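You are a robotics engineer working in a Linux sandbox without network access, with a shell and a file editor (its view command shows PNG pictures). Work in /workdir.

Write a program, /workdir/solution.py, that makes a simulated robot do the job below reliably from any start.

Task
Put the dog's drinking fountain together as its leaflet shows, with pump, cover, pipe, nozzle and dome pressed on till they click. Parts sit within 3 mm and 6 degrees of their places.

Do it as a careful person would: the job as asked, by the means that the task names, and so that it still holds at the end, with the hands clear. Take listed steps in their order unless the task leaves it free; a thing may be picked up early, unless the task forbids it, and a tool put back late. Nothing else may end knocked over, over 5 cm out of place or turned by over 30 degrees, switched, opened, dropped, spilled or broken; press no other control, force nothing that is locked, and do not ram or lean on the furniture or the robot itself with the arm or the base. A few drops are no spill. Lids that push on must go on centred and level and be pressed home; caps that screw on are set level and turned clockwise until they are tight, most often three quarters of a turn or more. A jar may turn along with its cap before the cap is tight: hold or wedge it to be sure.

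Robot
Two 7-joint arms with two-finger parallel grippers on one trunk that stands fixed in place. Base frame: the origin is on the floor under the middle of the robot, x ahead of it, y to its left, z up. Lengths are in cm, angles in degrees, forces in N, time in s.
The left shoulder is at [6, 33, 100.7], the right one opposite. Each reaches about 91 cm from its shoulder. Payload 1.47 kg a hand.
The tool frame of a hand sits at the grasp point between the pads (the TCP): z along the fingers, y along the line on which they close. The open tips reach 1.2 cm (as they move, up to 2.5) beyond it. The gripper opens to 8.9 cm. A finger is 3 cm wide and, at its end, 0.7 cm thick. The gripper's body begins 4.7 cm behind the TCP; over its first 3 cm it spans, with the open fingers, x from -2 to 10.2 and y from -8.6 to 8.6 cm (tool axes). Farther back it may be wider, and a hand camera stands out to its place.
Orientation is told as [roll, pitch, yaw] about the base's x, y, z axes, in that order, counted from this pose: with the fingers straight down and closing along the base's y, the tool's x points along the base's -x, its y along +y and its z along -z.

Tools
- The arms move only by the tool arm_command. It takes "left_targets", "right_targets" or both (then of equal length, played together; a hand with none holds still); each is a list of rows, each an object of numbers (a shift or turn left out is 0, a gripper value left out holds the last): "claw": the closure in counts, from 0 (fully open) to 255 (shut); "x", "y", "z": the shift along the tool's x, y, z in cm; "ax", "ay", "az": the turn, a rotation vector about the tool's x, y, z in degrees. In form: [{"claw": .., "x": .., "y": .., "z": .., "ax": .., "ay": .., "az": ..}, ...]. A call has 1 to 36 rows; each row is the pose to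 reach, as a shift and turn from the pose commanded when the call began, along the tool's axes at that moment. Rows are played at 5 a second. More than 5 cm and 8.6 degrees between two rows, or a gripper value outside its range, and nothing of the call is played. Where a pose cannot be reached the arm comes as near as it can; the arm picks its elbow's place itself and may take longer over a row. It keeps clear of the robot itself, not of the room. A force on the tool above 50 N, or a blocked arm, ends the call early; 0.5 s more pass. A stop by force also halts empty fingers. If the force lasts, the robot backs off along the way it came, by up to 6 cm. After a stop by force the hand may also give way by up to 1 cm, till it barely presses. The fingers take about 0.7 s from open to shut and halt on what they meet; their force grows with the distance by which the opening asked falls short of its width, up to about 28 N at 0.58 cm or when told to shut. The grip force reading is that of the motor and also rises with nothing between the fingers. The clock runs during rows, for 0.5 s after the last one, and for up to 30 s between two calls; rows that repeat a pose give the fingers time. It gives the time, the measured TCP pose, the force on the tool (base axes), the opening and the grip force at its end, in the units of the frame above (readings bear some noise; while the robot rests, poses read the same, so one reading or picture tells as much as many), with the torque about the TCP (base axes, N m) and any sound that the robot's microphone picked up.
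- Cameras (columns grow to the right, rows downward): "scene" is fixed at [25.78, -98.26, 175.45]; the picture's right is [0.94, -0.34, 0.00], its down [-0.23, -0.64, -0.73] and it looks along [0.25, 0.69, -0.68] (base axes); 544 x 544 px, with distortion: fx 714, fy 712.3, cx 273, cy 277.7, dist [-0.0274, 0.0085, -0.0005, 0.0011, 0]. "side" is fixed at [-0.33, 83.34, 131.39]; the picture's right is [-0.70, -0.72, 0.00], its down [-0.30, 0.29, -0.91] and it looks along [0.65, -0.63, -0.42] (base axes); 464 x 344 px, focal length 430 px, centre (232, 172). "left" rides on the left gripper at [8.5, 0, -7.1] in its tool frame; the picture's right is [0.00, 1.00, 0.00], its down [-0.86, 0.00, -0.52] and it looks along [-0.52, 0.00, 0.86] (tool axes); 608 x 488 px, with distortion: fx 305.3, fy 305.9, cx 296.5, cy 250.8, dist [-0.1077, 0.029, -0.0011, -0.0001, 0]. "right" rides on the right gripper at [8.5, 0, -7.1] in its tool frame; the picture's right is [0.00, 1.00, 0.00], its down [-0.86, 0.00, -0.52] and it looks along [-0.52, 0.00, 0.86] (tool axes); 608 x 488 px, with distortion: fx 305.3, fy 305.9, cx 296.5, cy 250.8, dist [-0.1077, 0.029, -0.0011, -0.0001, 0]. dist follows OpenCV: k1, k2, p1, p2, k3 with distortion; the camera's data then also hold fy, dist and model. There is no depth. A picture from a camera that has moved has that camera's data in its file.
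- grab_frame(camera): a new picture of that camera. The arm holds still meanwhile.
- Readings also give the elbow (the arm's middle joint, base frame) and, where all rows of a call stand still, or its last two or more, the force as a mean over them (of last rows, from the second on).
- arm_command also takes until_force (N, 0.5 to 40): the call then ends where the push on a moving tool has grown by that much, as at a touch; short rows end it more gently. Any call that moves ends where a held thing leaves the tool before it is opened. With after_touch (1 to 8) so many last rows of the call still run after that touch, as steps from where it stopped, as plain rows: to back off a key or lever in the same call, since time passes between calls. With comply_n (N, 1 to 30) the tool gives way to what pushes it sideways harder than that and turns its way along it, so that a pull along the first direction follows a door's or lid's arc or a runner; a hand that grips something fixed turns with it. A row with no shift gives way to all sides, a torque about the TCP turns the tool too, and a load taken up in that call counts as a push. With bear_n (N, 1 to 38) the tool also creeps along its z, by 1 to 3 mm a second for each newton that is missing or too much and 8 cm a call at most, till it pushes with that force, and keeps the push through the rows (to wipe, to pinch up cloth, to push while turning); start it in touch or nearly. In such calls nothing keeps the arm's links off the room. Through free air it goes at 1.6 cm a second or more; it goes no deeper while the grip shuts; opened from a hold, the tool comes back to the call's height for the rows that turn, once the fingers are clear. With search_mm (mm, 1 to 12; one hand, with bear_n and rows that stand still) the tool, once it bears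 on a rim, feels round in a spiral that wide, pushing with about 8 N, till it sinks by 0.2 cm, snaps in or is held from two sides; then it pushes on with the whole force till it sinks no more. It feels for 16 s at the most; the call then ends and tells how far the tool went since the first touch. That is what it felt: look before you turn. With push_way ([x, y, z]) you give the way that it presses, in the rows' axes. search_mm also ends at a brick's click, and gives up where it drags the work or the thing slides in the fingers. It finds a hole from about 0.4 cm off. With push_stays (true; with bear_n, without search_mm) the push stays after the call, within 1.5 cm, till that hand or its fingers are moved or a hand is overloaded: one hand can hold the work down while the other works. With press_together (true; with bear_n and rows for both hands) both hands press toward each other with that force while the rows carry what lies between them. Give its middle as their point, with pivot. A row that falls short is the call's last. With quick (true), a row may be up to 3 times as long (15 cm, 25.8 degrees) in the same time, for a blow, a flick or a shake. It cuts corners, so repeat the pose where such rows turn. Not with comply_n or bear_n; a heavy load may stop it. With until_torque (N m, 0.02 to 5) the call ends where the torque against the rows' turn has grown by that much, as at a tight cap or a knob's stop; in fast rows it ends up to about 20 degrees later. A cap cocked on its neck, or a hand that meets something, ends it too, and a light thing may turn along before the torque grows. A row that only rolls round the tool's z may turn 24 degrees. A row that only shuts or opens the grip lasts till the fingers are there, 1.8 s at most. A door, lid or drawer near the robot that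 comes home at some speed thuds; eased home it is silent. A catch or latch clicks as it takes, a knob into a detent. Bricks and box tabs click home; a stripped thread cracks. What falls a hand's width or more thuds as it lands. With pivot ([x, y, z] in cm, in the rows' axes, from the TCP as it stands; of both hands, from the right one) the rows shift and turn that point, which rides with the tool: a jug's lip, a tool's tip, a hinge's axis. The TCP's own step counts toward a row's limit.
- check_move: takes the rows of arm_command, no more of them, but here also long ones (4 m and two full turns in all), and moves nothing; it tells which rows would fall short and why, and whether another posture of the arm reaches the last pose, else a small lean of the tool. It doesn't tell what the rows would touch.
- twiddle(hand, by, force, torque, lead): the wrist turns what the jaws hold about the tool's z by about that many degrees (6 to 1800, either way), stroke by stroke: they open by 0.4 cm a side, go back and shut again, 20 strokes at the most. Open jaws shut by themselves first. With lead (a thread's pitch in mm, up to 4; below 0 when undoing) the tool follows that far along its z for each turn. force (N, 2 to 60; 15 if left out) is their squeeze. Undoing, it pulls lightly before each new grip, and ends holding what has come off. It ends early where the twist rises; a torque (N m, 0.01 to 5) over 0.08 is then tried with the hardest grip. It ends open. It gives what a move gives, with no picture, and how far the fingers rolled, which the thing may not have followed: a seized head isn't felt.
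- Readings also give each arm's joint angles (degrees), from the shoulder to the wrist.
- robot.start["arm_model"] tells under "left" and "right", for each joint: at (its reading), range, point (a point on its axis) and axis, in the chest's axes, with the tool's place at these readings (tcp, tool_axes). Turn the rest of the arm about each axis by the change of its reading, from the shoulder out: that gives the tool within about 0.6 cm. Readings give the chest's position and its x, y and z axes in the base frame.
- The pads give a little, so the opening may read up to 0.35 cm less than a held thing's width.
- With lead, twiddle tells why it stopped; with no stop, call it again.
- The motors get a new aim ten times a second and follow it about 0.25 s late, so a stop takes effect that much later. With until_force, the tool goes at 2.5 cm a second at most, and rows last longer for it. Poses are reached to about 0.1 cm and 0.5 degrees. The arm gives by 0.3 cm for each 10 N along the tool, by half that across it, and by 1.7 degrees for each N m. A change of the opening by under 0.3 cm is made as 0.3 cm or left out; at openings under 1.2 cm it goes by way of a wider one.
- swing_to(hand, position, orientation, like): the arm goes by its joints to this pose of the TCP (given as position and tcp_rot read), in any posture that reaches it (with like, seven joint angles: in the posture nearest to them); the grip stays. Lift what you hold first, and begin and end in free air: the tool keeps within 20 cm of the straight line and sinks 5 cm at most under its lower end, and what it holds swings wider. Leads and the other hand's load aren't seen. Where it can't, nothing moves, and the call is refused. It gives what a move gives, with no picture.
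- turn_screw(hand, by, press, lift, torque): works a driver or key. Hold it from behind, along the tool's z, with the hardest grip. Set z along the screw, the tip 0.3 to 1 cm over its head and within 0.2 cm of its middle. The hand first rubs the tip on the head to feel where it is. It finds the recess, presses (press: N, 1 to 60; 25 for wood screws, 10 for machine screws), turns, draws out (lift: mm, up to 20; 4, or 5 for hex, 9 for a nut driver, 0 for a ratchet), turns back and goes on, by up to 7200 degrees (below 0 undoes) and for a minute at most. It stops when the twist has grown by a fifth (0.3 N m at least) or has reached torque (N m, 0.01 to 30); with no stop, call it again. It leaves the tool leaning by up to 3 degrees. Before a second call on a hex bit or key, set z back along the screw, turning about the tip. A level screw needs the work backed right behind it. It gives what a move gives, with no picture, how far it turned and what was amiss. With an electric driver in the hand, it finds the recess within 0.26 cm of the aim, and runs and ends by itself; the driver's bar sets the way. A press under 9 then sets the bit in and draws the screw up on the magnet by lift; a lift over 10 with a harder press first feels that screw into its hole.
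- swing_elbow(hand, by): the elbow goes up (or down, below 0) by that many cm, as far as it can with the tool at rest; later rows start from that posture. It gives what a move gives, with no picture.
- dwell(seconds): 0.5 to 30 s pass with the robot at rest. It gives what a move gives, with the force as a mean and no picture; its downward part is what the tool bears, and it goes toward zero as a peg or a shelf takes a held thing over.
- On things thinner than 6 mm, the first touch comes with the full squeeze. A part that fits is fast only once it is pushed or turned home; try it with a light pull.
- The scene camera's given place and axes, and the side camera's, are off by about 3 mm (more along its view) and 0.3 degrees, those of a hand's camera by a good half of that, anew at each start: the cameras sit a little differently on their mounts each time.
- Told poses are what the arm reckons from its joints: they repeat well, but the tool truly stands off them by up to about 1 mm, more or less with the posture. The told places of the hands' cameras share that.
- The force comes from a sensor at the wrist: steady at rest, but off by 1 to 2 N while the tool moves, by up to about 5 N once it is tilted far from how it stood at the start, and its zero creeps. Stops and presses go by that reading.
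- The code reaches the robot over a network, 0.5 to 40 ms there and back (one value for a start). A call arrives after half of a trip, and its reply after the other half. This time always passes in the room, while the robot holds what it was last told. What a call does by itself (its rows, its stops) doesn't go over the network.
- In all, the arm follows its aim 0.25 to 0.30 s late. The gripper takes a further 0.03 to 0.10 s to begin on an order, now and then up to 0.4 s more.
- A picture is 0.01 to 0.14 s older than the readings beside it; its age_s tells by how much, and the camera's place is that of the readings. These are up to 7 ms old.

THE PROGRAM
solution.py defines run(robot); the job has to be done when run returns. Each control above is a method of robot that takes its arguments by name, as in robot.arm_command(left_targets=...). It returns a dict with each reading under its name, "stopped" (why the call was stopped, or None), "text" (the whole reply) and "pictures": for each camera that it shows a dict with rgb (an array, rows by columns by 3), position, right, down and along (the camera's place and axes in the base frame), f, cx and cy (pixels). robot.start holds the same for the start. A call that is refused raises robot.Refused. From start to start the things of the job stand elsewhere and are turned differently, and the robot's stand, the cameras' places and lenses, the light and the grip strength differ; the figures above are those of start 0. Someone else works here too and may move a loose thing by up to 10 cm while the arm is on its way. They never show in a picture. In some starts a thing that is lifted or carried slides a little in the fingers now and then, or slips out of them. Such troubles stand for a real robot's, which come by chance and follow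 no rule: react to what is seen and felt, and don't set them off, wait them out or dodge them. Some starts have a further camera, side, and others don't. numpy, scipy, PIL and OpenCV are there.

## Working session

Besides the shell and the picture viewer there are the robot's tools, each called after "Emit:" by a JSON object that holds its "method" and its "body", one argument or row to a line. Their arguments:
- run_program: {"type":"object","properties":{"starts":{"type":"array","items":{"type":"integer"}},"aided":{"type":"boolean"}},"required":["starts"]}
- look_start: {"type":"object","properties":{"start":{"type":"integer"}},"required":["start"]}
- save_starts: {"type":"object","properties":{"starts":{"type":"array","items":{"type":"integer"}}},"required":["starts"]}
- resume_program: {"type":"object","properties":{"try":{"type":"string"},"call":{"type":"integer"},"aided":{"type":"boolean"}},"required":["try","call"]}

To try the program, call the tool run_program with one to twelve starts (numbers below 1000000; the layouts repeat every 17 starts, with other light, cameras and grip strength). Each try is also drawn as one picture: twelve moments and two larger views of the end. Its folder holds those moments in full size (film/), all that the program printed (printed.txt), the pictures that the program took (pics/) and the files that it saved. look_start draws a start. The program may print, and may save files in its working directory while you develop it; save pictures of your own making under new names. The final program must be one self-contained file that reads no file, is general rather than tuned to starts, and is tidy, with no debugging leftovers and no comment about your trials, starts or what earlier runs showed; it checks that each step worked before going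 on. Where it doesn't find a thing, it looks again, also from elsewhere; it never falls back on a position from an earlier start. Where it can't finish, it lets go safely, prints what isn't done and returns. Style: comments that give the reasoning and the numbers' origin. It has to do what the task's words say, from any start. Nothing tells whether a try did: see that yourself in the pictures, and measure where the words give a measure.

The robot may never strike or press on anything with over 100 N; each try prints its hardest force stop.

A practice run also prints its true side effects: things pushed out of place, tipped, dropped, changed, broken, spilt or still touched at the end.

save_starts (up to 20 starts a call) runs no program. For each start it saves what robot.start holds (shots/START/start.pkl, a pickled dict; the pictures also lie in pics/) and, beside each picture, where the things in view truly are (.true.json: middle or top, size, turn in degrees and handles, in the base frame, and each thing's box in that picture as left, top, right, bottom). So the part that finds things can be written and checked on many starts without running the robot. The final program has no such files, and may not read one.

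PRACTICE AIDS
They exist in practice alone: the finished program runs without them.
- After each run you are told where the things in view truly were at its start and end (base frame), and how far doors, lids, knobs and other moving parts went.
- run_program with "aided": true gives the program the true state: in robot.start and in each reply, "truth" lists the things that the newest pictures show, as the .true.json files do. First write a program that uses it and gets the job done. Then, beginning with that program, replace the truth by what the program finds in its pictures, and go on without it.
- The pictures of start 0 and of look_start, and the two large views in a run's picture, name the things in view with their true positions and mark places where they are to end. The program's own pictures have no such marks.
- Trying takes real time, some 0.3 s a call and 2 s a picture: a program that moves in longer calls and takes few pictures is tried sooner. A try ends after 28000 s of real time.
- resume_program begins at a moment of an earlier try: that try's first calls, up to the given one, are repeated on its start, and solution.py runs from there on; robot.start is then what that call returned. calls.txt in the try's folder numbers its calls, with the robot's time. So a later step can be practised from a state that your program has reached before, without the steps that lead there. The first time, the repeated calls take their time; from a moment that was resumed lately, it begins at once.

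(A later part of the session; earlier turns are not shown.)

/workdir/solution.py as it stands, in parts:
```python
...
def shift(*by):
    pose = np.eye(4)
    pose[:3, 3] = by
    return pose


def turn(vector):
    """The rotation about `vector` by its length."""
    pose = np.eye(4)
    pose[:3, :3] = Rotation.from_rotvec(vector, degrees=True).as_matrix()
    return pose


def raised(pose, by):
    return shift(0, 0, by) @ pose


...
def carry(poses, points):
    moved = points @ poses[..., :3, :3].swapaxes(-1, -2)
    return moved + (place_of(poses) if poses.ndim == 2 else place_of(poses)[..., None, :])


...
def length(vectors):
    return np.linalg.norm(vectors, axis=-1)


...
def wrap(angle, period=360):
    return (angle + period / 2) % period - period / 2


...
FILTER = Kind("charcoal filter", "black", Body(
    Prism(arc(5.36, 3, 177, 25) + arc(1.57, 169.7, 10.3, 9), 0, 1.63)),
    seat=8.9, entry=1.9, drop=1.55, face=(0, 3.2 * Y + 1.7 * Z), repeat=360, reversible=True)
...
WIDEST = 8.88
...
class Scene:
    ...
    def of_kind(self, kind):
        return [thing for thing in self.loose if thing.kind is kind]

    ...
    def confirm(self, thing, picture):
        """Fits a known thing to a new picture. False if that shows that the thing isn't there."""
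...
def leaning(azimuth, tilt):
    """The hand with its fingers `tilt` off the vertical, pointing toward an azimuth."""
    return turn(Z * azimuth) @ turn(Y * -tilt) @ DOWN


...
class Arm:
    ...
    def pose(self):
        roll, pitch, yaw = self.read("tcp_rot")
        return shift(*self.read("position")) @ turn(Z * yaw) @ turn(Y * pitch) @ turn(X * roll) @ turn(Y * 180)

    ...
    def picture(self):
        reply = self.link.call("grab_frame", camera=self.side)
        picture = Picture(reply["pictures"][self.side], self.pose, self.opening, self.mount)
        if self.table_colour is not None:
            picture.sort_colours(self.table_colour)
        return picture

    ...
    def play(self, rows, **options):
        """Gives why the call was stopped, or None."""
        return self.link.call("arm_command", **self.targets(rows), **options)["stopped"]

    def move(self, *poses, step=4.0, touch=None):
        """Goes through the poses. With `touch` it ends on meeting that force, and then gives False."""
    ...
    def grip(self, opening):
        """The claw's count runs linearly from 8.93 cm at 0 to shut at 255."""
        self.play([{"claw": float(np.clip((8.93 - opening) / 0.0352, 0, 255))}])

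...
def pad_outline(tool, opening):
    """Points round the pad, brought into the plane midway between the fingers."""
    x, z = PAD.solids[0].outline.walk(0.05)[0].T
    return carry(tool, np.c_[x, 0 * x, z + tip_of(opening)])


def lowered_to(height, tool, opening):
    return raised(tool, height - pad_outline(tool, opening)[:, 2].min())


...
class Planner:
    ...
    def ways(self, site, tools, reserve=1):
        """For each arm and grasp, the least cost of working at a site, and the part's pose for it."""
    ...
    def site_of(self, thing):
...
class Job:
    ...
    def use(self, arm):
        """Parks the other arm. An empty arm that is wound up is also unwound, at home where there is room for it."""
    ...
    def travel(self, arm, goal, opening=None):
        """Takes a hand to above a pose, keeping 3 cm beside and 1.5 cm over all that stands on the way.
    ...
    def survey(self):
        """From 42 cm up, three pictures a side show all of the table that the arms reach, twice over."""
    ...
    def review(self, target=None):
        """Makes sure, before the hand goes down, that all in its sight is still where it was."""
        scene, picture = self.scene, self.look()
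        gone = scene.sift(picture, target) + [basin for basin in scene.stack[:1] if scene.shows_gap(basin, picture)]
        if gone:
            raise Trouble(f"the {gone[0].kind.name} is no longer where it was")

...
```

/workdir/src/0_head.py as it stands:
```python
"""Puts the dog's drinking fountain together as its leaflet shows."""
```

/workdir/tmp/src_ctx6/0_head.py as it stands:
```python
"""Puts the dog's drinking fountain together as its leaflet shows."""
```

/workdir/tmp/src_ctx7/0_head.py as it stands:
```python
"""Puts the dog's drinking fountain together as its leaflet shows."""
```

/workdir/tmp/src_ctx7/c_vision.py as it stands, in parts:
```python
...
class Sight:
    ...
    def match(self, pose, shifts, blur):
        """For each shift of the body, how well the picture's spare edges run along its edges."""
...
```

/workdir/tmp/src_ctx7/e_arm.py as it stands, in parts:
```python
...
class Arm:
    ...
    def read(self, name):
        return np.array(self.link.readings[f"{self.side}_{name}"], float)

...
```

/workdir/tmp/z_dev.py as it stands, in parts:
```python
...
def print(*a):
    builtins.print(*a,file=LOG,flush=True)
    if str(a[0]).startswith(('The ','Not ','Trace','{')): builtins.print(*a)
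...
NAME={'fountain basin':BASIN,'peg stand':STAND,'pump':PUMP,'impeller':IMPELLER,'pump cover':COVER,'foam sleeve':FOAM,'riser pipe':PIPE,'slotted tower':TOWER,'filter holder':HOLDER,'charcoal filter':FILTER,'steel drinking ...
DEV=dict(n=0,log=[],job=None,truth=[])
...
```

View /workdir/tmp/o.png

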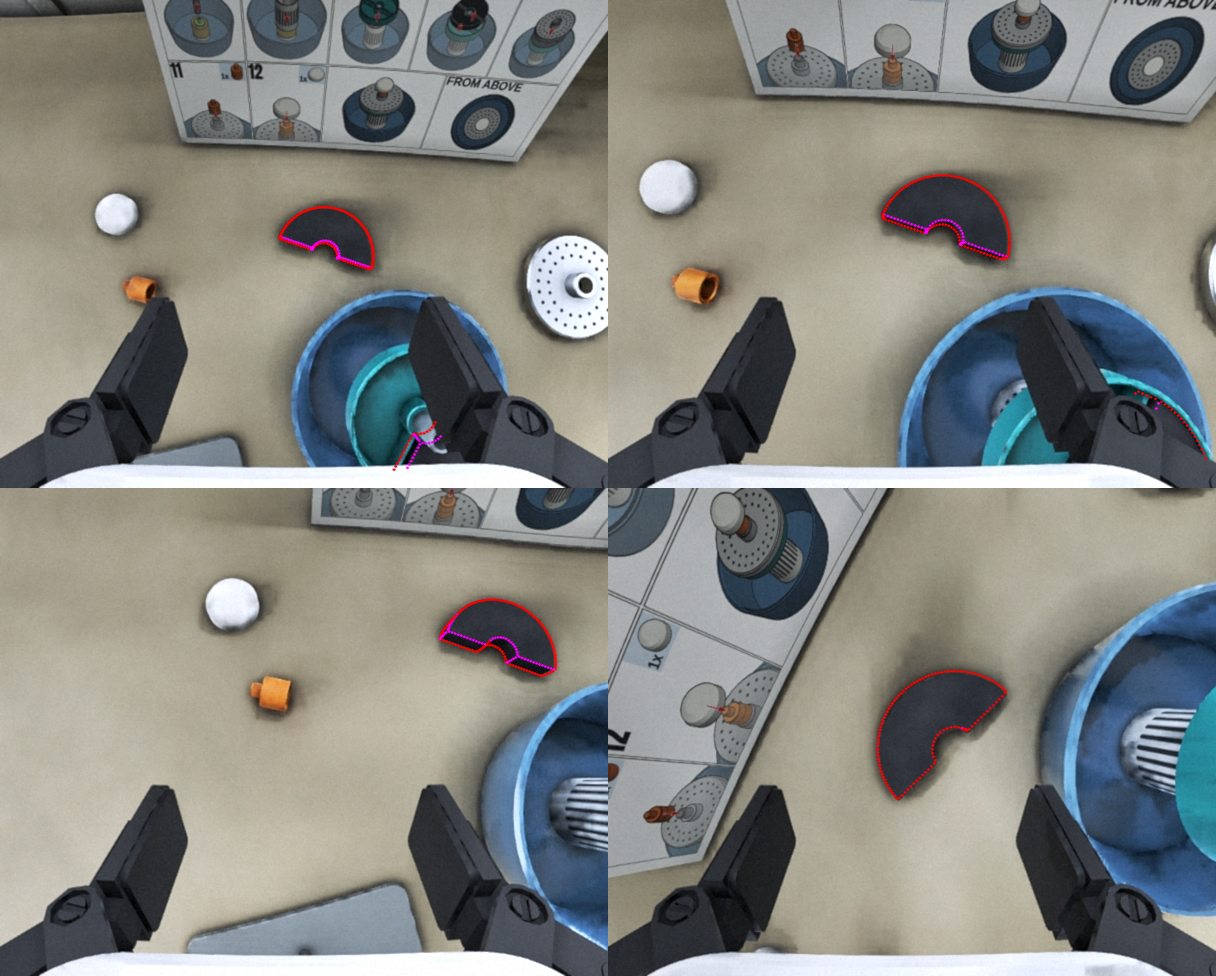

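```bash
cd /workdir; n=$(grep -n "ROUTE charcoal" runs/023_start52/log.txt | sed -n 1p | cut -d: -f1); tail -n +$n runs/023_start52/log.txt | grep -v "nudge\|: none" | cut -c1-200 | head -110
```

```text
ROUTE charcoal filter right [ 69.95 -41.32  76.53] tilt0 az-17 -> [ 70.74 -27.76  74.01]
 pic49 right t532 [ 69.87 -41.45  87.44] tilt0 az-17 w8.79
  confirm charcoal filter True 0.58 [ 73.13 -42.16  74.83] lean0 e[ 0.23  0.14 -0.07] a0.0 y0.3
   lower free=True off[ 0.01 -0.11 -0.01] q[-12.  46.   6.  80.  -6.  54.  12.]
 pic50 right t538 [ 70.14 -41.49  78.62] tilt0 az-17 w6.29
  confirm charcoal filter True 0.57 [ 72.98 -42.22  74.83] lean0 e[ 0.08  0.08 -0.07] a0.0 y-1.2
   lower free=True off[ 0.02 -0.01  0.06] q[-12.  48.   6.  80.  -5.  52.  14.]
   grip 0.0 -> 4.76 27.2N F[-0.4 -1.   2.5]
 pic51 right t549 [ 71.02 -31.92  84.41] tilt0 az135 w4.76
  hold 0.66 d[0.09 0.03 0.  ] r[-0.58  1.02 -0.4 ] e[ 0.02  0.14 -0.02] a1.2 y1.3
   lower free=True off[0.08 0.09 0.04] q[ -20.   53.   32.   78.  -31.   58. -117.]
   sink free=False off[-0.03  0.04  0.47]
ROUTE charcoal filter right [ 66.48 -27.31  76.98] tilt8 az-45 -> seat
 pic52 right t566 [ 66.44 -27.29  87.17] tilt8 az-45 w8.84
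  confirm charcoal filter True 0.49 [ 68.85 -29.77  74.83] lean0 e[ 0.15  0.03 -0.07] a0.0 y2.0
   lower free=True off[-0.01 -0.03  0.02] q[  5.  36.   2.  99. -12.  41.  60.]
 pic53 right t571 [ 66.53 -27.4   78.77] tilt8 az-44 w6.23
  confirm charcoal filter True 0.56 [ 68.77 -29.77  74.83] lean0 e[ 0.07  0.03 -0.07] a0.0 y0.6
   lower free=True off[ 0.03  0.07 -0.03] q[  5.  38.   2.  99. -11.  39.  61.]
   grip 0.0 -> 4.84 27.7N F[-0.6 -0.8  0.1]
  !! t576 right heard=None stopped=stopped in row 4 (right hand): the held thing left the tool; the commanded pose is now the measured one [ 66.48 -27.23  81.99] tilt8 az-46 w0.93
  !! MOVE right 1 from [ 66.55 -27.24  76.96] tilt8 az-46 [  5.2  37.8   1.9  99.1 -11.3  38.6  60.9] to [ 66.55 -27.24  81.96] tilt8 az-46 at [ 66.48 -27.23  81.99] tilt8 az-46 [  5.1  32.6   2.3  98
The charcoal filter: stopped in row 4 (right hand): the held thing left the tool; the commanded pose is now the measured one.
 pic54 left t587 [62.29  4.06 98.29] tilt39 az0 w8.87
  stack True 0.67 [70.4   4.09 77.14] e[-0.1  -0.01  0.04] a0.0 top e[-0.   -0.01  0.01] a0.0 y-0.4
 pic55 right t598 [ 58.3  -27.18  98.76] tilt39 az0 w8.87
 pic56 right t600 [ 59.31 -27.25  92.94] tilt39 az0 w8.87
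  search charcoal filter: 0.58 [ 67.95 -27.67  74.83] lean0 e[-0.05  0.13 -0.07] a0.0 y-0.8
ROUTE charcoal filter left [ 54.48 -14.41  76.86] tilt0 az-34 -> seat
 pic57 left t611 [ 54.48 -14.36  86.12] tilt0 az-34 w8.87
  confirm charcoal filter True 0.57 [ 57.29 -16.23  74.83] lean0 e[ 0.19 -0.03 -0.07] a0.0 y-0.5
   lower free=True off[ 0.07 -0.03  0.05] q[ 34.  56.  18.  64. -18.  62.  17.]
 pic58 left t616 [ 54.77 -14.56  78.68] tilt0 az-35 w6.29
  confirm charcoal filter True 0.62 [ 57.09 -16.2   74.83] lean0 e[-0.01 -0.   -0.07] a0.0 y-0.1
   lower free=True off[-0.03 -0.   -0.08] q[ 33.  57.  18.  66. -18.  59.  18.]
   grip 0.0 -> 4.84 27.6N F[0.7 0.8 0.4]
 pic59 left t624 [62.51 11.6  92.18] tilt0 az-29 w4.67
  hold 0.56 d[0.03 0.01 0.06] r[-0.11  0.33  1.71] e[-0.03  0.03 -0.08] a0.6 y1.2
  stack True 0.57 [70.45  4.1  77.13] e[-0.05  0.    0.03] a0.0 top e[0.05 0.   0.01] a0.0 y-1.0
   lower free=True off[-0.05 -0.09 -0.16] q[ 14.  49.  14.  59. -12.  74.  -2.]
 pic60 left t630 [68.94  7.87 88.75] tilt1 az-29 w4.67
  hold 0.56 d[-0.01 -0.02  0.02] r[ 0.13 -0.53  0.55] e[-0.06  0.06 -0.07] a0.4 y1.2
  stack True 0.62 [70.47  4.1  77.14] e[-0.03  0.    0.04] a0.0 top e[0.07 0.   0.01] a0.0 y-0.6
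   sink free=True off[ 0.06 -0.02 -0.03]
  INSERT True h1.35
 pic61 left t633 [68.98  7.91 87.15] tilt0 az-27 w4.67
  hold 0.60 d[0.   0.03 0.03] r[-0.14 -0.11  1.24] e[-0.02 -0.   -0.17] a0.9 y-0.8
   lower free=True off[-0.04  0.02 -0.17] q[ 16.  51.  11.  58. -11.  64.  12.]
   sink free=False off[-0.01 -0.    1.29]
  FEEL 0.05 clicks=3 t647
ROUTE charcoal filter right [ 65.43 -25.49  76.98] tilt8 az-39 -> seat
 pic62 right t658 [ 65.42 -25.53  86.23] tilt8 az-39 w8.87
  confirm charcoal filter True 0.53 [ 68.   -27.67  74.83] lean0 e[-0.    0.13 -0.07] a0.0 y-0.4
   lower free=True off[ 0.04 -0.06  0.05] q[  4.  34.   6. 102. -14.  39.  57.]
 pic63 right t663 [ 65.5  -25.56  78.8 ] tilt8 az-39 w6.29
  confirm charcoal filter True 0.55 [ 67.98 -27.83  74.83] lean0 e[-0.02 -0.03 -0.07] a0.0 y-0.6
   lower free=True off[-0.01  0.1  -0.02] q[  4.  36.   5. 102. -15.  37.  58.]
   grip 0.0 -> 4.84 27.8N F[ 0.2 -0.1  0.2]
  !! t667 right heard=None stopped=stopped in row 4 (right hand): the held thing left the tool; the commanded pose is now the measured one [ 65.46 -25.62  82.  ] tilt8 az-39 w2.99
  !! MOVE right 1 from [ 65.47 -25.6   76.99] tilt8 az-39 [  4.   36.4   5.  101.9 -14.7  37.4  57.9] to [ 65.47 -25.6   81.99] tilt8 az-39 at [ 65.46 -25.62  82.  ] tilt8 az-39 [  3.6  30.9   5.8 101
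The charcoal filter: stopped in row 4 (right hand): the held thing left the tool; the commanded pose is now the measured one.
 pic64 left t680 [62.25  4.17 98.27] tilt39 az0 w8.79
  stack True 0.68 [70.41  4.11 77.14] e[-0.09  0.01  0.04] a0.0 top e[-0.08 -0.15  0.03] a0.0 y0.9
 pic65 right t691 [ 57.29 -25.61  98.72] tilt39 az-0 w8.87
 pic66 right t693 [ 58.3  -25.61  92.93] tilt39 az0 w8.87
 pic67 right t696 [58.06 -4.93 88.61] tilt39 az0 w8.87
 pic68 left t705 [46.83 50.03 91.75] tilt39 az0 w8.79
 pic69 left t709 [64.75 50.06 88.53] tilt39 az0 w8.79
  UNWIND left [-33. -32.  -0. 128.  -0.  84.  -3.]
 pic70 left t721 [46.74 29.92 90.97] tilt39 az-0 w8.79
 pic71 left t725 [64.85 30.03 88.13] tilt39 az0 w8.79
  UNWIND left [-33. -33.   0. 128.   0.  84.  -3.]
 pic72 left t738 [46.89  9.92 89.81] tilt39 az0 w8.79
 pic73 left t741 [64.87 10.06 89.58] tilt39 az-0 w8.79
 pic74 right t751 [46.88 -9.97 89.71] tilt39 az-0 w8.87
 pic75 right t754 [64.87 -9.92 87.91] tilt39 az-0 w8.87
  UNWIND right [-33. -32.  -0. 128.  -0.  84.  -4.]
 pic76 right t767 [ 46.94 -29.98  90.98] tilt39 az-0 w8.87
 pic77 right t771 [ 64.88 -30.    88.23] tilt39 az-0 w8.87
  UNWIND right [-34. -33.   0. 128.   0.  84.  -3.]
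 pic78 right t782 [ 46.94 -49.91  91.75] tilt39 az0 w8.87
 pic79 right t785 [ 64.85 -50.07  88.54] tilt39 az-0 w8.87
The charcoal filter: it is nowhere to be seen.
 pic80 left t794 [62.3   4.33 98.02] tilt39 az0 w8.79
  stack True 0.69 [70.43  4.16 77.14] e[-0.07  0.06  0.04] a0.0 top e[-0.01 -0.13  0.03] a0.0 y-0.2
 pic81 right t802 [ 56.73 -50.    99.56] tilt39 az0 w8.87
 pic82 right t804 [ 57.71 -50.11  92.15] tilt39 az0 w8.87
 pic83 right t809 [ 62.55 -24.44  88.12] tilt39 az-0 w8.87
 pic84 right t818 [58.83 -4.92 89.32] tilt39 az-0 w8.87
 pic85 left t827 [46.82 50.04 91.73] tilt39 az-0 w8.79
 pic86 left t831 [64.8  50.02 88.53] tilt39 az0 w8.79
 pic87 left t835 [46.89 29.93 87.48] tilt39 az-0 w8.79
  UNWIND left [-33. -33.   0. 128.   0.  84.  -3.]
 pic88 left t848 [64.88 30.02 89.82] tilt39 az-0 w8.79
 pic89 left t851 [46.86 10.04 87.63] tilt39 az0 w8.79
 pic90 left t855 [64.93  9.99 89.42] tilt39 az0 w8.79
 pic91 right t865 [ 46.9  -10.07  89.88] tilt39 az-0 w8.87
 pic92 right t869 [64.83 -9.96 87.86] tilt39 az-0 w8.87
 pic93 right t873 [ 46.9  -29.99  87.29] tilt39 az-0 w8.87
 pic94 right t881 [ 64.92 -30.09  90.01] tilt39 az-0 w8.87
 pic95 right t884 [ 46.98 -50.01  87.63] tilt39 az0 w8.87
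 pic96 right t888 [ 64.87 -50.03  87.18] tilt39 az-0 w8.87
The charcoal filter: it is nowhere to be seen.
 pic97 left t897 [62.23  4.32 98.43] tilt39 az0 w8.79
  stack True 0.68 [70.41  4.14 77.14] e[-0.09  0.04  0.04] a0.0 top e[-0.04 -0.15  0.03] a0.0 y-0.0
  UNWIND right [-33. -33.   0. 128.  -0.  85.  -2.]
 pic98 right t912 [ 56.74 -50.04  99.4 ] tilt39 az-0 w8.87
 pic99 right t914 [ 57.75 -49.94  92.06] tilt39 az0 w8.87
 pic100 right t918 [ 62.16 -24.94  88.14] tilt39 az-0 w8.87
 pic101 right t922 [58.38 -4.47 87.5 ] tilt39 az0 w8.87
```

```bash
cd /workdir; cat src/e_arm.py
```

```text
# ---------------------------------------------------------------------------------------------
# One arm with its hand and camera.
# ---------------------------------------------------------------------------------------------

class Trouble(Exception):
    """A step did not go as it should. The work is then looked over, and the step tried again."""


DOWN = turn(X * 180)    # the fingers point down, and the camera is on the side away from the robot
STRAIGHT = 64.9         # from shoulder to wrist with the elbow straight, by the arm's model


def leaning(azimuth, tilt):
    """The hand with its fingers `tilt` off the vertical, pointing toward an azimuth."""
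    return turn(Z * azimuth) @ turn(Y * -tilt) @ DOWN


def between(first, last, step):
    """Poses on the straight way, at most `step` cm and 7.5 degrees apart (a row may turn by 8.6)."""
    count = max(1, int(np.ceil(max(gap(first, last) / (step, 7.5)))))
    way, spin = place_of(last) - place_of(first), rotation_of(inverse(first) @ last)
    return [shift(*way * k / count) @ first @ turn(spin * k / count) for k in range(1, count + 1)]


class Link:
    """The robot, with its latest readings and the count of push fits that have been heard to hold."""

    def __init__(self, robot):
        self.robot, self.readings, self.clicks = robot, dict(robot.start), 0

    def call(self, control, **arguments):
        try:
            reply = getattr(self.robot, control)(**arguments)
        except self.robot.Refused as refusal:
            raise Trouble(f"the robot refused ({refusal})") from None
        self.readings.update(reply)
        heard = str(reply.get("heard"))
        self.clicks += heard.count("snap") - heard.count("pop")
        return reply


class Arm:
    def __init__(self, link, side):
        self.link, self.side = link, side
        self.sign = 1 if side == "left" else -1
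        self.shoulder = SHOULDER * (1, self.sign, 1)
        self.home = shift(32, 50 * self.sign, 108) @ leaning(30 * self.sign, 0)
        self.mount, self.table_colour = np.zeros(3), None
        self.load = None        # the part in the fingers, with its pose in the tool frame

    def read(self, name):
        return np.array(self.link.readings[f"{self.side}_{name}"], float)

    @property
    def pose(self):
        roll, pitch, yaw = self.read("tcp_rot")
        return shift(*self.read("position")) @ turn(Z * yaw) @ turn(Y * pitch) @ turn(X * roll) @ turn(Y * 180)

    @property
    def opening(self):
        return float(self.read("gripper_width"))

    @property
    def holds(self):
        """Fingers that have lost a hard part close further; those that have lost the foam feel no spring."""
        return self.load and self.opening > width_of(self.load.kind) - 1.2 and self.read("grip_force") > 0.7

    @property
    def is_wound_up(self):
        """The arm picks its own elbow, and after wide moves it can be left with its joints near their stops."""
        return np.abs(self.read("joint angles")[[0, 2, 4]]).max() > 105

    def picture(self):
        reply = self.link.call("grab_frame", camera=self.side)
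        picture = Picture(reply["pictures"][self.side], self.pose, self.opening, self.mount)
        if self.table_colour is not None:
            picture.sort_colours(self.table_colour)
        return picture

    # What the arm can reach. These take one tool pose or an array of them.

    def wrist(self, poses):
        """By the arm's model the wrist lies 24.7 cm behind the TCP, and from there 7.6 cm toward the shoulder."""
        along = poses[..., :3, 2]
        behind = place_of(poses) - 24.7 * along
        inward = self.shoulder - behind
        return behind + 7.6 * unit(inward - along * (inward * along).sum(-1, keepdims=True))

    def stretch(self, poses):
        return length(self.wrist(poses) - self.shoulder)

    def azimuth(self, poses):
        return bearing(self.wrist(poses) - self.shoulder)

    def twist(self, poses):
        """How far the hand is rolled against the arm: about the last joint's angle, which ends at 175."""
        across, along = poses[..., :3, 0], poses[..., :3, 2]
        return wrap(bearing(across + along * across[..., 2:] / (1.0001 - along[..., 2:])) - self.azimuth(poses))

    def within_reach(self, pose, margin=0.3):
        for _ in range(3):
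            pose = shift(*heading(self.azimuth(pose)) * min(0, STRAIGHT - margin - self.stretch(pose))) @ pose
        return pose

    def sweep(self, last):
        """Poses from here to `last` on which the last joint turns the way that avoids its stop."""
        first, joint = self.pose, self.sign * self.read("joint angles")[6]
        twists = (joint + wrap(self.twist(first) - joint), self.twist(last))
        ends = np.array([[*place_of(pose), *rotation_of(tipping(-Z, pose[:3, 2])), self.azimuth(pose) + twist]
                         for pose, twist in zip((first, last), twists)])
        way = ends[1] - ends[0]
        count = 2 + int(max(length(way[:3]) / 3, np.hypot(length(way[3:6]), way[6]) / 6.5))
        return [shift(*row[:3]) @ turn(row[3:6]) @ turn(Z * row[6]) @ DOWN for row in np.linspace(*ends, count)]

    def can_reach(self, pose, lift):
        """Asks the robot itself, which also knows its joint limits and its own body."""
        way = [self.within_reach(above) for above in self.sweep(raised(pose, lift))[::-4][::-1]]
        return "every row is in reach" in self.link.call("check_move", **self.targets(self.rows(way + [pose])))["text"]

    # Moving.

    def rows(self, poses, origin=None):
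        steps = inverse(self.pose if origin is None else origin) @ np.array(poses)
        return [dict(zip(("x", "y", "z", "ax", "ay", "az"), map(float, [*place_of(step), *rotation_of(step)])))
                for step in steps]

    def targets(self, rows):
        return {f"{self.side}_targets": rows}

    def play(self, rows, **options):
        """Gives why the call was stopped, or None."""
        return self.link.call("arm_command", **self.targets(rows), **options)["stopped"]

    def move(self, *poses, step=4.0, touch=None):
        """Goes through the poses. With `touch` it ends on meeting that force, and then gives False."""
        options = {"until_force": touch} if touch else {}
        for _ in range(3):
            path = [row for ends in zip([self.pose, *poses], poses) for row in between(*ends, step)]
            while path:
                # 22 rows turn by less than half a turn, so that their rotation vectors are unambiguous.
                stopped = self.play(self.rows(path[:22]), **options)
                if not stopped:
                    del path[:22]
                elif "left the tool" in stopped and self.holds:
                    # A soft part can lose touch with a pad for a moment.
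                    del path[:1 + np.argmin([gap(self.pose, row).sum() for row in path[:22]])]
                elif touch and "as much as was asked" in stopped:
                    return False
                else:
                    raise Trouble(stopped)
            miss, poses = gap(self.pose, poses[-1]), poses[-1:]
            if all(miss < (0.8, 3)):
                return True
            if any(miss > (2, 6)):
                break
        raise Trouble("the arm fell short of its aim")

    def lower(self, pose):
        """Comes down on a pose from above, as steeply as the reach allows. False if it met something."""
        lifts = np.arange(0, self.pose[2, 3] - pose[2, 3] + 0.01, 1.5)[:0:-1]
        return self.move(*(self.within_reach(raised(pose, lift)) for lift in lifts), pose, touch=5)

    def sink(self, pose):
        """Feels its way down at 1.5 cm/s, at which the arm's lag adds only a few newtons to a touch."""
        return self.move(pose, step=0.3, touch=3)

    def grip(self, opening):
        """The claw's count runs linearly from 8.93 cm at 0 to shut at 255."""
        self.play([{"claw": float(np.clip((8.93 - opening) / 0.0352, 0, 255))}])

    def bend(self, by):
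        """How far beyond a touch the arm has to aim in order to push straight down.

        It is a spring of about 11 N/cm that skids outward by a sixth of what it is bent.
        """
        return -by * (Z + heading(self.azimuth(self.pose)) / 6)

    def relax(self, aim):
        """Takes the aim back to where the hand is, along the line on which the arm is bent."""
        self.play(self.rows(between(aim, self.pose, 0.5), aim))

    def bear(self, force, lowest, clicks=np.inf, steady=False):
        """Pushes straight down until that force, the height `lowest` or that count of clicks, and eases off.

        The steps yield to sideways force, which would shove the basin or lever a part off.
        A part that can tip gives no such force, so a `steady` hand also keeps to its place.
        """
        start = aim = self.pose
        unloaded, trim = self.read("ft_force"), np.zeros(3)
        for _ in range(25):
            felt, drift = self.read("ft_force") - unloaded, place_of(self.pose) - place_of(start)
            if felt[2] >= force or self.pose[2, 3] <= lowest or self.link.clicks >= clicks:
                break
            bent = place_of(aim) - place_of(self.pose)
            if bent[2] < -2.6:
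                # At 3 cm the arm would count as blocked. The robot's own press goes on, up to its 38 N.
                if self.play([{"z": 0}] * 10, bear_n=38, push_way=(unit(bent) @ aim[:3, :3]).tolist()):
                    return
                aim[:3, 3] = place_of(self.pose) + bent * (self.read("ft_force") - unloaded)[2] / felt[2]
                break
            trim += (0.02 * felt - 0.7 * steady * drift) * (1, 1, 0)
            last, aim = aim, aim @ turn(0.7 * rotation_of(inverse(self.pose) @ start))
            aim[:3, 3] = place_of(start) + trim + drift[2] * Z + self.bend(
                np.clip((force - felt[2]) / 15, 0.12, 0.45) - bent[2])
            if self.play(self.rows([aim], last)):
                return
        self.relax(aim)

    def rock(self, centre):
        """Pushes down with about 14 N while it wobbles three times round a point, by 3 degrees."""
        leans = [0 * Z] * 2 + [3 * heading(angle) for angle in range(0, 1080, 45)] + [0 * Z] * 3
        way = [shift(*centre + self.bend(1.3)) @ turn(lean) @ shift(*-centre) @ self.pose for lean in leans]
        if not self.play(self.rows(way)):
            self.relax(way[-1])

    def unwind(self):
        """Takes the usual posture, elbow up and wrist ahead, without moving the hand in the end."""
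        self.link.call("swing_to", hand=self.side, position=self.read("position").tolist(),
                       orientation=self.read("tcp_rot").tolist(), like=[-30, 10, 0, 120, 0, 70, 0])
```

```bash
cd /workdir; cat > tmp/t51.py <<'E'
import glob,re
rows=[]
for f in sorted(glob.glob('/workdir/runs/0[12]*/log.txt')):
    if int(f.split('/')[3][:3])<17: continue
    L=open(f).read().split('\n')
    for i,l in enumerate(L):
        m=re.match(r'ROUTE charcoal filter (\w+) \[\s*(\S+)\s+(\S+)\s+(\S+?)\s*\] tilt(\d+) az(\S+) -> (.*)',l)
        if not m: continue
        o=[];g=None;tag=''
        for k in L[i+1:]:
            if k.startswith('ROUTE') or 'FEEL' in k: break
            mm=re.match(r'\s+grip 0.0 -> (\S+) (\S+)N',k)
            if mm and g is None: g=mm.groups(); continue
            if 'DROPPED' in k: tag='testdrop';break
            if k.startswith('The '): tag=k[20:70];break
            mm=re.match(r' pic\d+ .* w(\S+)',k)
            if mm and g: o.append(mm.group(1))
            mm=re.match(r'  hold \S+ d\[.*\] r\[(.*)\] e',k)
            if mm and g: o.append('(%.0f)'%float(mm.group(1).split()[2]))
        if g: rows.append((int(m.group(5)),round(float(m.group(4)),1),f.split('/')[3][:12],m.group(1)[0],g,' '.join(o),tag))
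for r in sorted(rows): print(*r)
E
python3 tmp/t51.py | cut -c1-150
```

```text
0 76.5 017_start28 r ('4.8', '28.0') 4.8 (1) 
0 76.5 017_start29 r ('4.8', '27.9') 4.8 (1) 
0 76.5 021_start26 r ('4.85', '27.9') 4.85 (-0) 
0 76.5 022_start34 r ('4.79', '28.0') 4.79 (-1) 
0 76.5 022_start34 r ('4.83', '27.2') 4.83 (-1) 
0 76.5 022_start34 r ('4.87', '27.2') 4.87 (-1)  the steel plate is no longer where it was.
0 76.5 022_start36 r ('4.84', '27.7') 4.84 (0) 
0 76.5 022_start41 r ('4.88', '27.5') 4.88 (-0) 
0 76.5 022_start44 r ('4.83', '28.0') 4.8 (-2) 4.8 (-0) 
0 76.5 023_start52 r ('4.76', '27.2') 4.76 (-0) 
0 76.5 023_start53 r ('4.77', '27.5') 4.77 (1) 
0 76.5 023_start53 r ('4.83', '28.6')  testdrop
0 76.5 023_start62 r ('4.8', '27.4')  testdrop
0 76.5 023_start62 r ('4.84', '27.8') 4.84 (-0) 
0 76.6 017_start18 r ('4.68', '27.7') 4.68 (-0) 
0 76.6 017_start18 r ('4.75', '27.6') 4.75 (0) 
0 76.6 017_start19 r ('4.84', '28.0') 4.84 (-0) 
0 76.6 017_start19 r ('4.84', '28.2') 4.84 (1) 
0 76.6 017_start27 r ('4.84', '28.3') 4.84 (-1) 
0 76.6 022_start35 r ('4.81', '27.6') 4.81 (1) 
0 76.6 022_start35 r ('4.83', '27.5') 4.83 (-0) 
0 76.6 022_start49 r ('4.86', '27.6') 4.86 (0) 
0 76.6 023_start60 r ('4.85', '28.1') 4.85 (-1) 
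0 76.8 017_start28 l ('4.83', '28.0') 4.83 (-1) 4.83 (0) 
0 76.8 017_start29 r ('4.85', '28.2') 4.85 (-0) 4.85 (0) 
0 76.8 017_start31 l ('4.72', '27.6') 4.72 (1) 4.72 (-0) 
0 76.8 017_start31 r ('4.88', '27.7') 4.88 (0) 4.88 (-0) 
0 76.8 022_start41 l ('4.76', '28.0') 4.72 (1) 4.72 (-0) 
0 76.8 022_start41 l ('4.84', '27.7') 4.84 (-1) 4.84 (0) 
0 76.8 023_start53 l ('4.77', '27.8') 4.77 (-1) 4.77 (-0) 4.71 (0) 
0 76.8 023_start53 l ('4.77', '28.1') 4.77 (1) 4.77 (1) 4.77 (0) 
0 76.8 023_start65 r ('4.76', '27.8') 4.76 (-1) 4.76 (0) 4.76 (-0) 
0 76.9 017_start18 l ('4.84', '28.1') 4.84 (1) 4.84 (0) 
0 76.9 017_start19 l ('4.76', '28.4') 4.76 (0) 4.76 (-0) 
0 76.9 017_start19 l ('4.84', '27.8') 4.84 (-0) 4.84 (0) 
0 76.9 017_start21 r ('4.73', '27.7') 4.73 (0) 4.73 (0) 
0 76.9 017_start23 l ('4.76', '28.0') 4.76 (-2) 4.76 (-0) 
0 76.9 017_start23 r ('4.72', '27.4') 4.72 (-0) 4.72 (0) 
0 76.9 017_start24 l ('4.83', '27.8') 4.83 (-0) 4.83 (-0) 
0 76.9 017_start27 l ('4.76', '27.6') 4.76 (1) 4.72 (0) 
0 76.9 017_start27 r ('4.84', '27.9') 4.84 (0) 4.84 (0) 
0 76.9 021_start26 r ('4.85', '27.7') 4.85 (-0) 4.85 (-0) 
0 76.9 021_start5 l ('4.81', '26.5') 4.81 (0) 4.81 (1) 
0 76.9 022_start34 l ('4.87', '27.9') 4.87 (-1) 4.87 (0) 
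0 76.9 022_start35 l ('4.77', '27.9') 4.77 (1) 4.77 (0) 
0 76.9 022_start36 l ('4.72', '27.8') 4.52 (-1) 4.52 (-1) 
0 76.9 022_start37 r ('4.84', '27.6') 4.84 (0) 4.84 (-0) 
0 76.9 022_start38 r ('4.84', '27.9') 4.84 (1) 4.8 (-2) 
0 76.9 022_start40 l ('4.83', '27.3') 4.83 (-1) 4.83 (-0) 
0 76.9 022_start40 r ('4.87', '28.3') 4.87 (1) 4.87 (0) 
0 76.9 022_start42 l ('4.77', '27.2') 4.77 (1) 4.77 (-1) 
0 76.9 022_start42 r ('4.77', '27.5') 4.77 (-2) 4.77 (-0) 
0 76.9 022_start44 r ('4.77', '27.8') 4.77 (0) 4.77 (-0) 
0 76.9 022_start49 l ('4.86', '27.8') 4.83 (1) 4.83 (0) 
0 76.9 022_start49 r ('4.83', '28.0') 4.83 (-0) 4.83 (0) 
0 76.9 023_start52 l ('4.84', '27.6') 4.67 (2) 4.67 (1) 4.67 (1) 
0 76.9 023_start56 l ('4.64', '27.6') 4.64 (1) 4.64 (0) 4.64 (0) 
0 76.9 023_start58 l ('4.84', '27.8') 4.84 (-1) 4.84 (1) 4.84 (0) 
0 76.9 023_start60 r ('4.85', '27.4')  testdrop
0 77.0 022_start50 l ('4.84', '27.8') 4.84 (1) 4.84 (-0) 
0 77.0 022_start50 r ('4.72', '27.2') 4.64 (-0) 4.64 (-0) 
8 76.9 022_start41 r ('4.76', '27.2')   there is no way to put it down as it is held.
8 77.0 017_start18 r ('4.84', '28.0') 4.84 (-2) 4.84 (-0) 
8 77.0 017_start24 r ('4.77', '27.6') 4.77 (-0) 4.74 (-0) 
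8 77.0 017_start28 l ('4.83', '27.9') 4.83 (1) 4.83 (-0) 
8 77.0 021_start26 l ('4.85', '27.4') 4.85 (0) 4.85 (0) 
8 77.0 022_start35 r ('4.83', '28.4') 4.64 (-2) 4.64 (-2) 
8 77.0 022_start38 r ('4.84', '27.9') 4.84 (0) 4.72 (1) 
8 77.0 023_start52 r ('4.84', '27.7')   stopped in row 4 (right hand): the held thing lef
8 77.0 023_start52 r ('4.84', '27.8')   stopped in row 4 (right hand): the held thing lef
8 77.0 023_start56 r ('4.88', '27.3')  testdrop
8 77.0 023_start58 r ('4.75', '27.4')  testdrop
8 77.0 023_start58 r ('4.8', '27.1') 4.8 (-1) 4.8 (-0) 4.75 (-0) 
8 77.0 023_start60 l ('4.71', '28.3') 4.71 (0) 4.71 (-0) 4.71 (1) 
8 77.0 023_start60 r ('4.71', '27.3') 4.71 (-0) 4.71 (0) 4.71 (0) 
8 77.0 023_start62 l ('4.84', '28.0') 4.72 (-2) 4.72 (-0) 4.72 (-0) 
8 77.1 021_start5 r ('4.88', '27.3') 4.88 (-0)  as it is held now, the hand has no room.
13 77.0 017_start21 r ('4.81', '26.4') 4.81 (0) 4.81 (0) 
13 77.0 017_start29 l ('4.88', '27.8') 4.88 (1) 4.88 (0) 
13 77.0 022_start37 l ('4.87', '28.2') 4.87 (1) 4.87 (-0) 
13 77.1 021_start5 r ('4.85', '27.8') 4.85 (-0) 4.85 (-0) 
13 77.1 022_start34 l ('4.83', '28.2') 4.83 (-0) 4.83 (0) 
13 77.1 023_start62 l ('4.84', '27.4') 4.84 (1) 4.84 (0) 4.84 (0) 
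15 86.5 022_start36 l ('5.08', '27.6') 5.04 (-0) 4.96 (0)  as it is held now, the hand has no room.
25 76.8 017_start31 l ('4.06', '27.7') 4.06 (0) 
25 76.9 023_start60 r ('4.08', '28.4')   the fingers did not close on it as they should.
25 76.9 023_start65 l ('4.05', '27.1')   the fingers did not close on it as they should.
25 76.9 023_start65 l ('4.05', '27.8')   the fingers did not close on it as they should.
25 76.9 023_start65 l ('4.05', '27.8')   the fingers did not close on it as they should.
25 76.9 023_start65 l ('4.05', '27.8')   the fingers did not close on it as they should.
25 76.9 023_start65 l ('4.05', '27.9')   the fingers did not close on it as they should.
25 76.9 023_start65 l ('4.05', '28.1')   the fingers did not close on it as they should.
25 76.9 023_start65 l ('4.05', '28.1')   the fingers did not close on it as they should.
```

```bash
cd /workdir; cat build.sh; cat tmp/z_drop.py; grep -n -B3 -A25 "ROUTE charcoal" runs/023_start53/log.txt | grep -v nudge | grep -A12 "seat" | cut -c1-170 | head -70
```

```text
#!/bin/sh
cd /workdir
cat src/0_head.py src/[a-y]_*.py > solution.py
[ "$1" = dev ] && cat tmp/z_dev.py >> solution.py
[ "$1" = bench ] && cat tmp/z_dev.py tmp/z_res.py tmp/z_bench.py >> solution.py
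[ "$1" = drop ] && cat tmp/z_dev.py tmp/z_drop.py >> solution.py
python3 -m py_compile solution.py

# ---- artificial slips
RNG=np.random.default_rng(0); DROPS={}
_init2=Job.__init__
def _i2(s,r):
    global RNG
    _init2(s,r); RNG=np.random.default_rng(int(abs(r.start['pictures']['left']['rgb'].astype(float).sum())))
    for k in RNG.permutation(len(ORDER))[:4]: DROPS[ORDER[k]]=RNG.random()<0.25,RNG.random()
    print('The drops:',[(k.name,v[0],round(v[1],1)) for k,v in DROPS.items()])
Job.__init__=_i2
_move2=Arm.move
def _m2(s,*p,**k):
    if s.load and s.load.kind in DROPS and not k.get('touch'):
        at_lift,share=DROPS[s.load.kind]
        if at_lift or len(p)>2:
            path=[row for ends in zip([s.pose,*p],p) for row in between(*ends,1.5)]
            del DROPS[s.load.kind]
            _move2(s,*path[:1+int(share*len(path))],step=4)
            w=s.opening; s.grip(w+1.0); s.play([{'z':0}]*5); s.grip(0)
            print(f'  DROPPED {s.load.kind.name} at {place_of(s.pose@s.load.pose)}')
            raise Trouble('slipped (test)')
    return _move2(s,*p,**k)
Arm.move=_m2
ATTEMPTS=6
247:ROUTE charcoal filter left [ 61.07 -10.59  76.81] tilt0 az-83 -> seat
248- pic46 left t510 [ 60.97 -10.58  86.11] tilt1 az-83 w8.85
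249-  confirm charcoal filter True 0.49 [ 61.48 -13.54  74.78] lean0 e[ 0.08  0.26 -0.12] a0.0 y0.0
250-   lower free=True off[-0.    0.03  0.03] q[ 33.  62.  12.  52. -11.  67. -40.]
251- pic47 left t516 [ 61.22 -10.42  78.61] tilt0 az-83 w6.24
252-  confirm charcoal filter True 0.59 [ 61.44 -13.53  74.78] lean0 e[ 0.04  0.27 -0.12] a0.0 y-0.1
253-   lower free=True off[-0.03  0.02 -0.07] q[ 33.  63.  11.  53. -11.  65. -40.]
254-   grip 0.0 -> 4.77 27.8N F[-0.1 -0.5  0.4]
255- pic48 left t524 [60.89 11.65 92.11] tilt0 az-41 w4.77
256-  hold 0.66 d[ 0.02 -0.01  0.01] r[ 0.29  0.54 -0.7 ] e[-0.04  0.18 -0.13] a0.3 y0.3
257-  stack True 0.65 [70.56  6.64 77.09] e[-0.04  0.14 -0.01] a0.0 top e[ 0.06  0.14 -0.04] a0.0 y2.3
258-   lower free=True off[-0.04  0.03 -0.06] q[ 22.  43.   3.  68.  -2.  70. -16.]
259- pic49 left t528 [66.42  6.62 88.78] tilt1 az-40 w4.77
--
284:ROUTE charcoal filter left [49.97  1.11 76.81] tilt0 az-45 -> seat
285- pic54 left t592 [49.96  1.1  87.21] tilt0 az-45 w8.88
286-  confirm charcoal filter True 0.59 [52.2  -0.62 74.78] lean0 e[ 0.    0.18 -0.12] a0.0 y0.0
287-   lower free=True off[-0.04 -0.   -0.02] q[ 29.  28.   8. 112.  -6.  41.  -6.]
288- pic55 left t597 [49.88  1.48 78.56] tilt0 az-45 w6.27
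289-  confirm charcoal filter True 0.62 [52.18 -0.58 74.78] lean0 e[-0.02  0.22 -0.12] a0.0 y-0.3
290-   lower free=True off[ 0.01 -0.03  0.09] q[ 30.  30.   6. 112.  -4.  39.  -7.]
291-   grip 0.0 -> 4.77 28.1N F[-0.7 -0.1  0.6]
292- pic56 left t605 [64.16 15.35 92.2 ] tilt0 az-39 w4.77
293-  hold 0.62 d[ 0.   -0.06  0.05] r[ 0.42 -0.3   0.86] e[ 0.01  0.2  -0.16] a0.8 y-0.1
294-  stack True 0.58 [70.58  6.6  77.09] e[-0.02  0.1  -0.01] a0.0 top e[-0.01  0.2  -0.02] a0.0 y1.1
295-   lower free=True off[-0.02 -0.03 -0.01] q[ 18.  48.   2.  60.  -1.  72. -22.]
296- pic57 left t609 [69.95 10.63 88.91] tilt1 az-41 w4.77
```

```bash
cd /workdir; cat > tmp/z_fil.py <<'E'

def true_pose(t):
    k=NAME[t['name']]; c=np.array(t['centre'],float)
    P=shift(*c)@turn(Z*t['yaw'])@turn(Y*t['tilt'])@shift(*-k.body.middle)
    return P
def fg(side,az,tilt,depth,inner):
    # tilt>0: the inner corner is the higher one
    best=None
    for s in (1,-1):
        tool=lowered_to(1.7-depth,leaning(az,s*abs(tilt)),4.8)
        c=carry(tool,np.array([[x,0,2.0] for x in (-1.05,1.05)])); i=np.argmin(side*c[:,0])
        if (c[i,2]-c[1-i,2])*tilt>=-1e-6: best=tool
    tool=best; pad=pad_outline(tool,4.8); e=(side*pad[pad[:,2]<1.7,0]).min()
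    return shift(side*(inner-e),2.7,0)@tool
V=[(0,1.12,1.55,0),(8,1.12,1.55,0),(-8,1.12,1.55,0),(8,1.12,1.2,0),(8,1.12,1.9,0),(0,1.12,1.2,0),(0,1.12,1.9,0),(8,1.12,1.55,4.5),(0,1.12,1.9,4.4),(0,.85,1.55,0),(0,.85,1.2,0),(0,1.12,.8,0),(8,1.35,1.55,0),(-13,1.12,1.55,0),(0,1.45,1.9,0),(0,.85,1.55,4.5)]
def run(robot):
    job=Job(robot); sc=job.scene
    job.survey(); pl=job.planner
    opts=[]
    for f in sc.of_kind(FILTER):
        for side,az in product((1,-1),(0,180)):
            tools=np.array([fg(side,az,t,1.45,1.55) for t in (0,8,-13)])
            c=pl.ways(pl.site_of(f),tools)[0].max(1); opts.append((c.min(),c.argmin(),side,az,f))
    c,a,side,az,f=min(opts,key=lambda o:o[0]); arm=job.arms[a]; job.use(arm); print('The bench',c,arm.side,side,az,f.middle)
    def tr():
        t=min([t for t in DEV['truth'] if t['name']=='charcoal filter'],key=lambda t:length(np.array(t['centre'])-f.middle)); return np.array(t['centre']),t['yaw'],t['tilt']
    job.travel(arm,f.pose@fg(side,az,0,1.12,1.55),WIDEST); job.review(f); arm.grip(6.3)
    for v in V:
        try:
            g=fg(side,az,*v[:3])
            arm.move(raised(f.pose@g,2.0),step=2); p=arm.picture()
            if not sc.confirm(f,p): print('The filter is lost',tr()); break
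            t0=tr(); tool=f.pose@g; arm.move(raised(tool,1),tool,step=1); arm.grip(v[3]); w=[arm.opening]; F=[float(arm.read('grip_force'))]
            up=raised(tool,0.7)
            try:
                arm.move(up,step=0.35); w.append(arm.opening)
                for _ in range(2):
                    arm.play(arm.rows([shift(*d*1.0)@up for d in (X,0*X,-X,0*X,Y,0*X,-Y,0*X)]*3)); w.append(arm.opening); F.append(float(arm.read('grip_force')))
            except Trouble as e: w.append(-1)
            arm.picture(); t1=tr()
            print('The',v,w,F,'d',t1[0]-t0[0]-0.7*Z,'yaw',wrap(t1[1]-t0[1],180),'tilt',t1[2])
            arm.move(tool); arm.grip(6.3); arm.move(raised(tool,2)); sc.confirm(f,arm.picture())
        except Trouble as e: print('The trouble',e); arm.grip(6.3)
E
cat src/0_head.py src/[a-y]_*.py tmp/z_dev.py tmp/z_fil.py > solution.py; python3 -m py_compile solution.py
```

```text
(no output)
```

Emit:
{"method": "run_program", "body": {
  "starts": [52,36,50],
  "aided": true
}}

```text
start 52: the program ran to its end; ended at 395 s after 225 calls; force stops 0; side effects: none; picture: runs/024_start52/film.png
truly, at the start (base frame, cm): fountain basin middle [70.6, 4.2, 77.1], turned -98.0 degrees; impeller middle [77.5, 25.2, 75.3], turned 27.0 degrees; foam sleeve middle [52.3, -35.1, 75.7], turned 165.0 degrees; slotted tower middle [53.8, 5.7, 78.0], turned 15.0 degrees; filter holder middle [67.0, 24.4, 75.5], turned 169.0 degrees; charcoal filter middle [57.1, -16.2, 74.9], turned -35.0 degrees; charcoal filter middle [72.9, -42.3, 74.9], turned -17.0 degrees; steel drinking plate middle [87.0, -23.3, 75.2], turned 127.0 degrees; pump middle [69.5, -32.6, 75.6], turned -136.0 degrees; pump cover middle [60.0, -29.9, 75.6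], turned -50.0 degrees; riser pipe middle [53.7, 23.9, 79.1], turned -91.0 degrees; nozzle middle [62.4, 35.2, 75.3], turned 173.0 degrees; splash dome middle [81.4, 42.7, 75.0], turned 124.0 degrees; peg stand middle [53.7, 23.9, 75.9], turned -91.0 degrees
truly, at the end (base frame, cm): fountain basin middle [70.6, 4.2, 77.1], turned -98.0 degrees; impeller middle [77.5, 25.2, 75.3], turned 27.0 degrees; foam sleeve middle [52.3, -35.1, 75.7], turned 165.0 degrees; slotted tower middle [53.8, 5.7, 78.0], turned 15.0 degrees; filter holder middle [67.0, 24.4, 75.5], turned 169.0 degrees; charcoal filter middle [55.7, -15.7, 74.9], turned -24.0 degrees; charcoal filter middle [72.9, -42.3, 74.9], turned -17.0 degrees; steel drinking plate middle [87.0, -23.3, 75.2], turned 127.0 degrees; pump middle [69.5, -32.6, 75.6], turned -136.0 degrees; pump cover middle [60.0, -29.9, 75.6], turned -50.0 degrees; riser pipe middle [53.7, 23.9, 79.1], turned -91.0 degrees; nozzle middle [62.4, 35.2, 75.3], turned 173.0 degrees; splash dome middle [81.4, 42.7, 75.0], turned 124.0 degrees; peg stand middle [53.7, 23.9, 75.9], turned -91.0 degrees
The bench 0.4175884026454688 right 1 0 [ 57.11 -16.05  74.82]

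start 36: the program ran to its end; ended at 384 s after 223 calls; force stops 0; side effects: none; picture: runs/024_start36/film.png
truly, at the start (base frame, cm): fountain basin middle [70.6, 6.5, 77.1], turned -9.0 degrees; impeller middle [53.9, 6.0, 75.3], turned -154.0 degrees; foam sleeve middle [50.9, -21.3, 75.7], turned 32.0 degrees; slotted tower middle [84.2, 28.8, 78.0], turned -155.0 degrees; filter holder middle [68.1, 46.8, 75.5], turned 157.0 degrees; charcoal filter middle [61.4, -13.8, 74.9], turned 97.0 degrees; charcoal filter middle [59.2, -37.7, 74.9], turned -101.0 degrees; steel drinking plate middle [76.1, -14.5, 75.2], turned 74.0 degrees; pump middle [79.6, -30.1, 75.6], turned 47.0 degrees; pump cover middle [48.4, -4.4, 75.6], turned 135.0 degrees; riser pipe middle [49.4, 30.2, 79.1], turned -83.0 degrees; nozzle middle [62.2, 26.6, 75.3], turned 169.0 degrees; splash dome middle [61.9, 34.5, 75.0], turned 161.0 degrees; peg stand middle [49.4, 30.2, 75.9], turned -83.0 degrees
truly, at the end (base frame, cm): fountain basin middle [78.4, 5.9, 77.1], turned -10.0 degrees; impeller middle [53.9, 6.0, 75.3], turned -154.0 degrees; foam sleeve middle [50.9, -21.3, 75.7], turned 32.0 degrees; slotted tower middle [84.2, 28.8, 78.0], turned -155.0 degrees; filter holder middle [68.1, 46.8, 75.5], turned 157.0 degrees; charcoal filter middle [62.0, -13.6, 74.9], turned 107.0 degrees; charcoal filter middle [59.2, -37.7, 74.9], turned -101.0 degrees; steel drinking plate middle [76.1, -14.5, 75.2], turned 74.0 degrees; pump middle [79.6, -30.1, 75.6], turned 47.0 degrees; pump cover middle [48.4, -4.4, 75.6], turned 135.0 degrees; riser pipe middle [49.4, 30.2, 79.1], turned -83.0 degrees; nozzle middle [62.2, 26.6, 75.3], turned 169.0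 degrees; splash dome middle [61.9, 34.5, 75.0], turned 161.0 degrees; peg stand middle [49.4, 30.2, 75.9], turned -83.0 degrees; fountain leaflet middle [101.4, 7.0, 87.3], turned -90.0 degrees
The bench 0.47835537783119464 right 1 0 [ 61.36 -13.75  74.85]

start 50: the program ran to its end; ended at 391 s after 224 calls; force stops 0; side effects: none; picture: runs/024_start50/film.png
truly, at the start (base frame, cm): fountain basin middle [65.0, 17.0, 77.1], turned -90.0 degrees; impeller middle [72.0, 35.3, 75.3], turned 106.0 degrees; foam sleeve middle [53.2, -19.0, 75.7], turned 28.0 degrees; slotted tower middle [49.6, 21.1, 78.0], turned -101.0 degrees; filter holder middle [67.7, 57.5, 75.5], turned 148.0 degrees; charcoal filter middle [54.1, -3.3, 74.9], turned -12.0 degrees; charcoal filter middle [57.3, -30.5, 74.9], turned -163.0 degrees; steel drinking plate middle [70.3, -10.7, 75.2], turned 88.0 degrees; pump middle [81.1, 7.4, 75.6], turned 111.0 degrees; pump cover middle [48.1, -11.4, 75.6], turned 78.0 degrees; riser pipe middle [51.7, 44.9, 79.1], turned -98.0 degrees; nozzle middle [51.2, 29.8, 75.3], turned 36.0 degrees; splash dome middle [81.8, 28.9, 75.0], turned 143.0 degrees; peg stand middle [51.7, 44.9, 75.9], turned -98.0 degrees
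truly, at the end (base frame, cm): fountain basin middle [65.0, 17.0, 77.1], turned -90.0 degrees; impeller middle [72.0, 35.3, 75.3], turned 106.0 degrees; foam sleeve middle [53.2, -19.0, 75.7], turned 28.0 degrees; slotted tower middle [49.6, 21.1, 78.0], turned -101.0 degrees; filter holder middle [67.7, 57.5, 75.5], turned 148.0 degrees; charcoal filter middle [54.1, -3.3, 74.9], turned -12.0 degrees; charcoal filter middle [56.6, -30.1, 74.9], turned 178.0 degrees; steel drinking plate middle [70.3, -10.7, 75.2], turned 88.0 degrees; pump middle [81.1, 7.4, 75.6], turned 111.0 degrees; pump cover middle [48.1, -11.4, 75.6], turned 78.0 degrees; riser pipe middle [51.7, 44.9, 79.1], turned -98.0 degrees; nozzle middle [51.2, 29.8, 75.3], turned 36.0 degrees; splash dome middle [81.8, 28.9, 75.0], turned 143.0 degrees; peg stand middle [51.7, 44.9, 75.9], turned -98.0 degrees; pot of basil middle [101.0, -41.0, 86.5], turned -160.0 degrees
The bench 0.33046039553102646 right -1 180 [ 57.18 -30.37  74.91]
```

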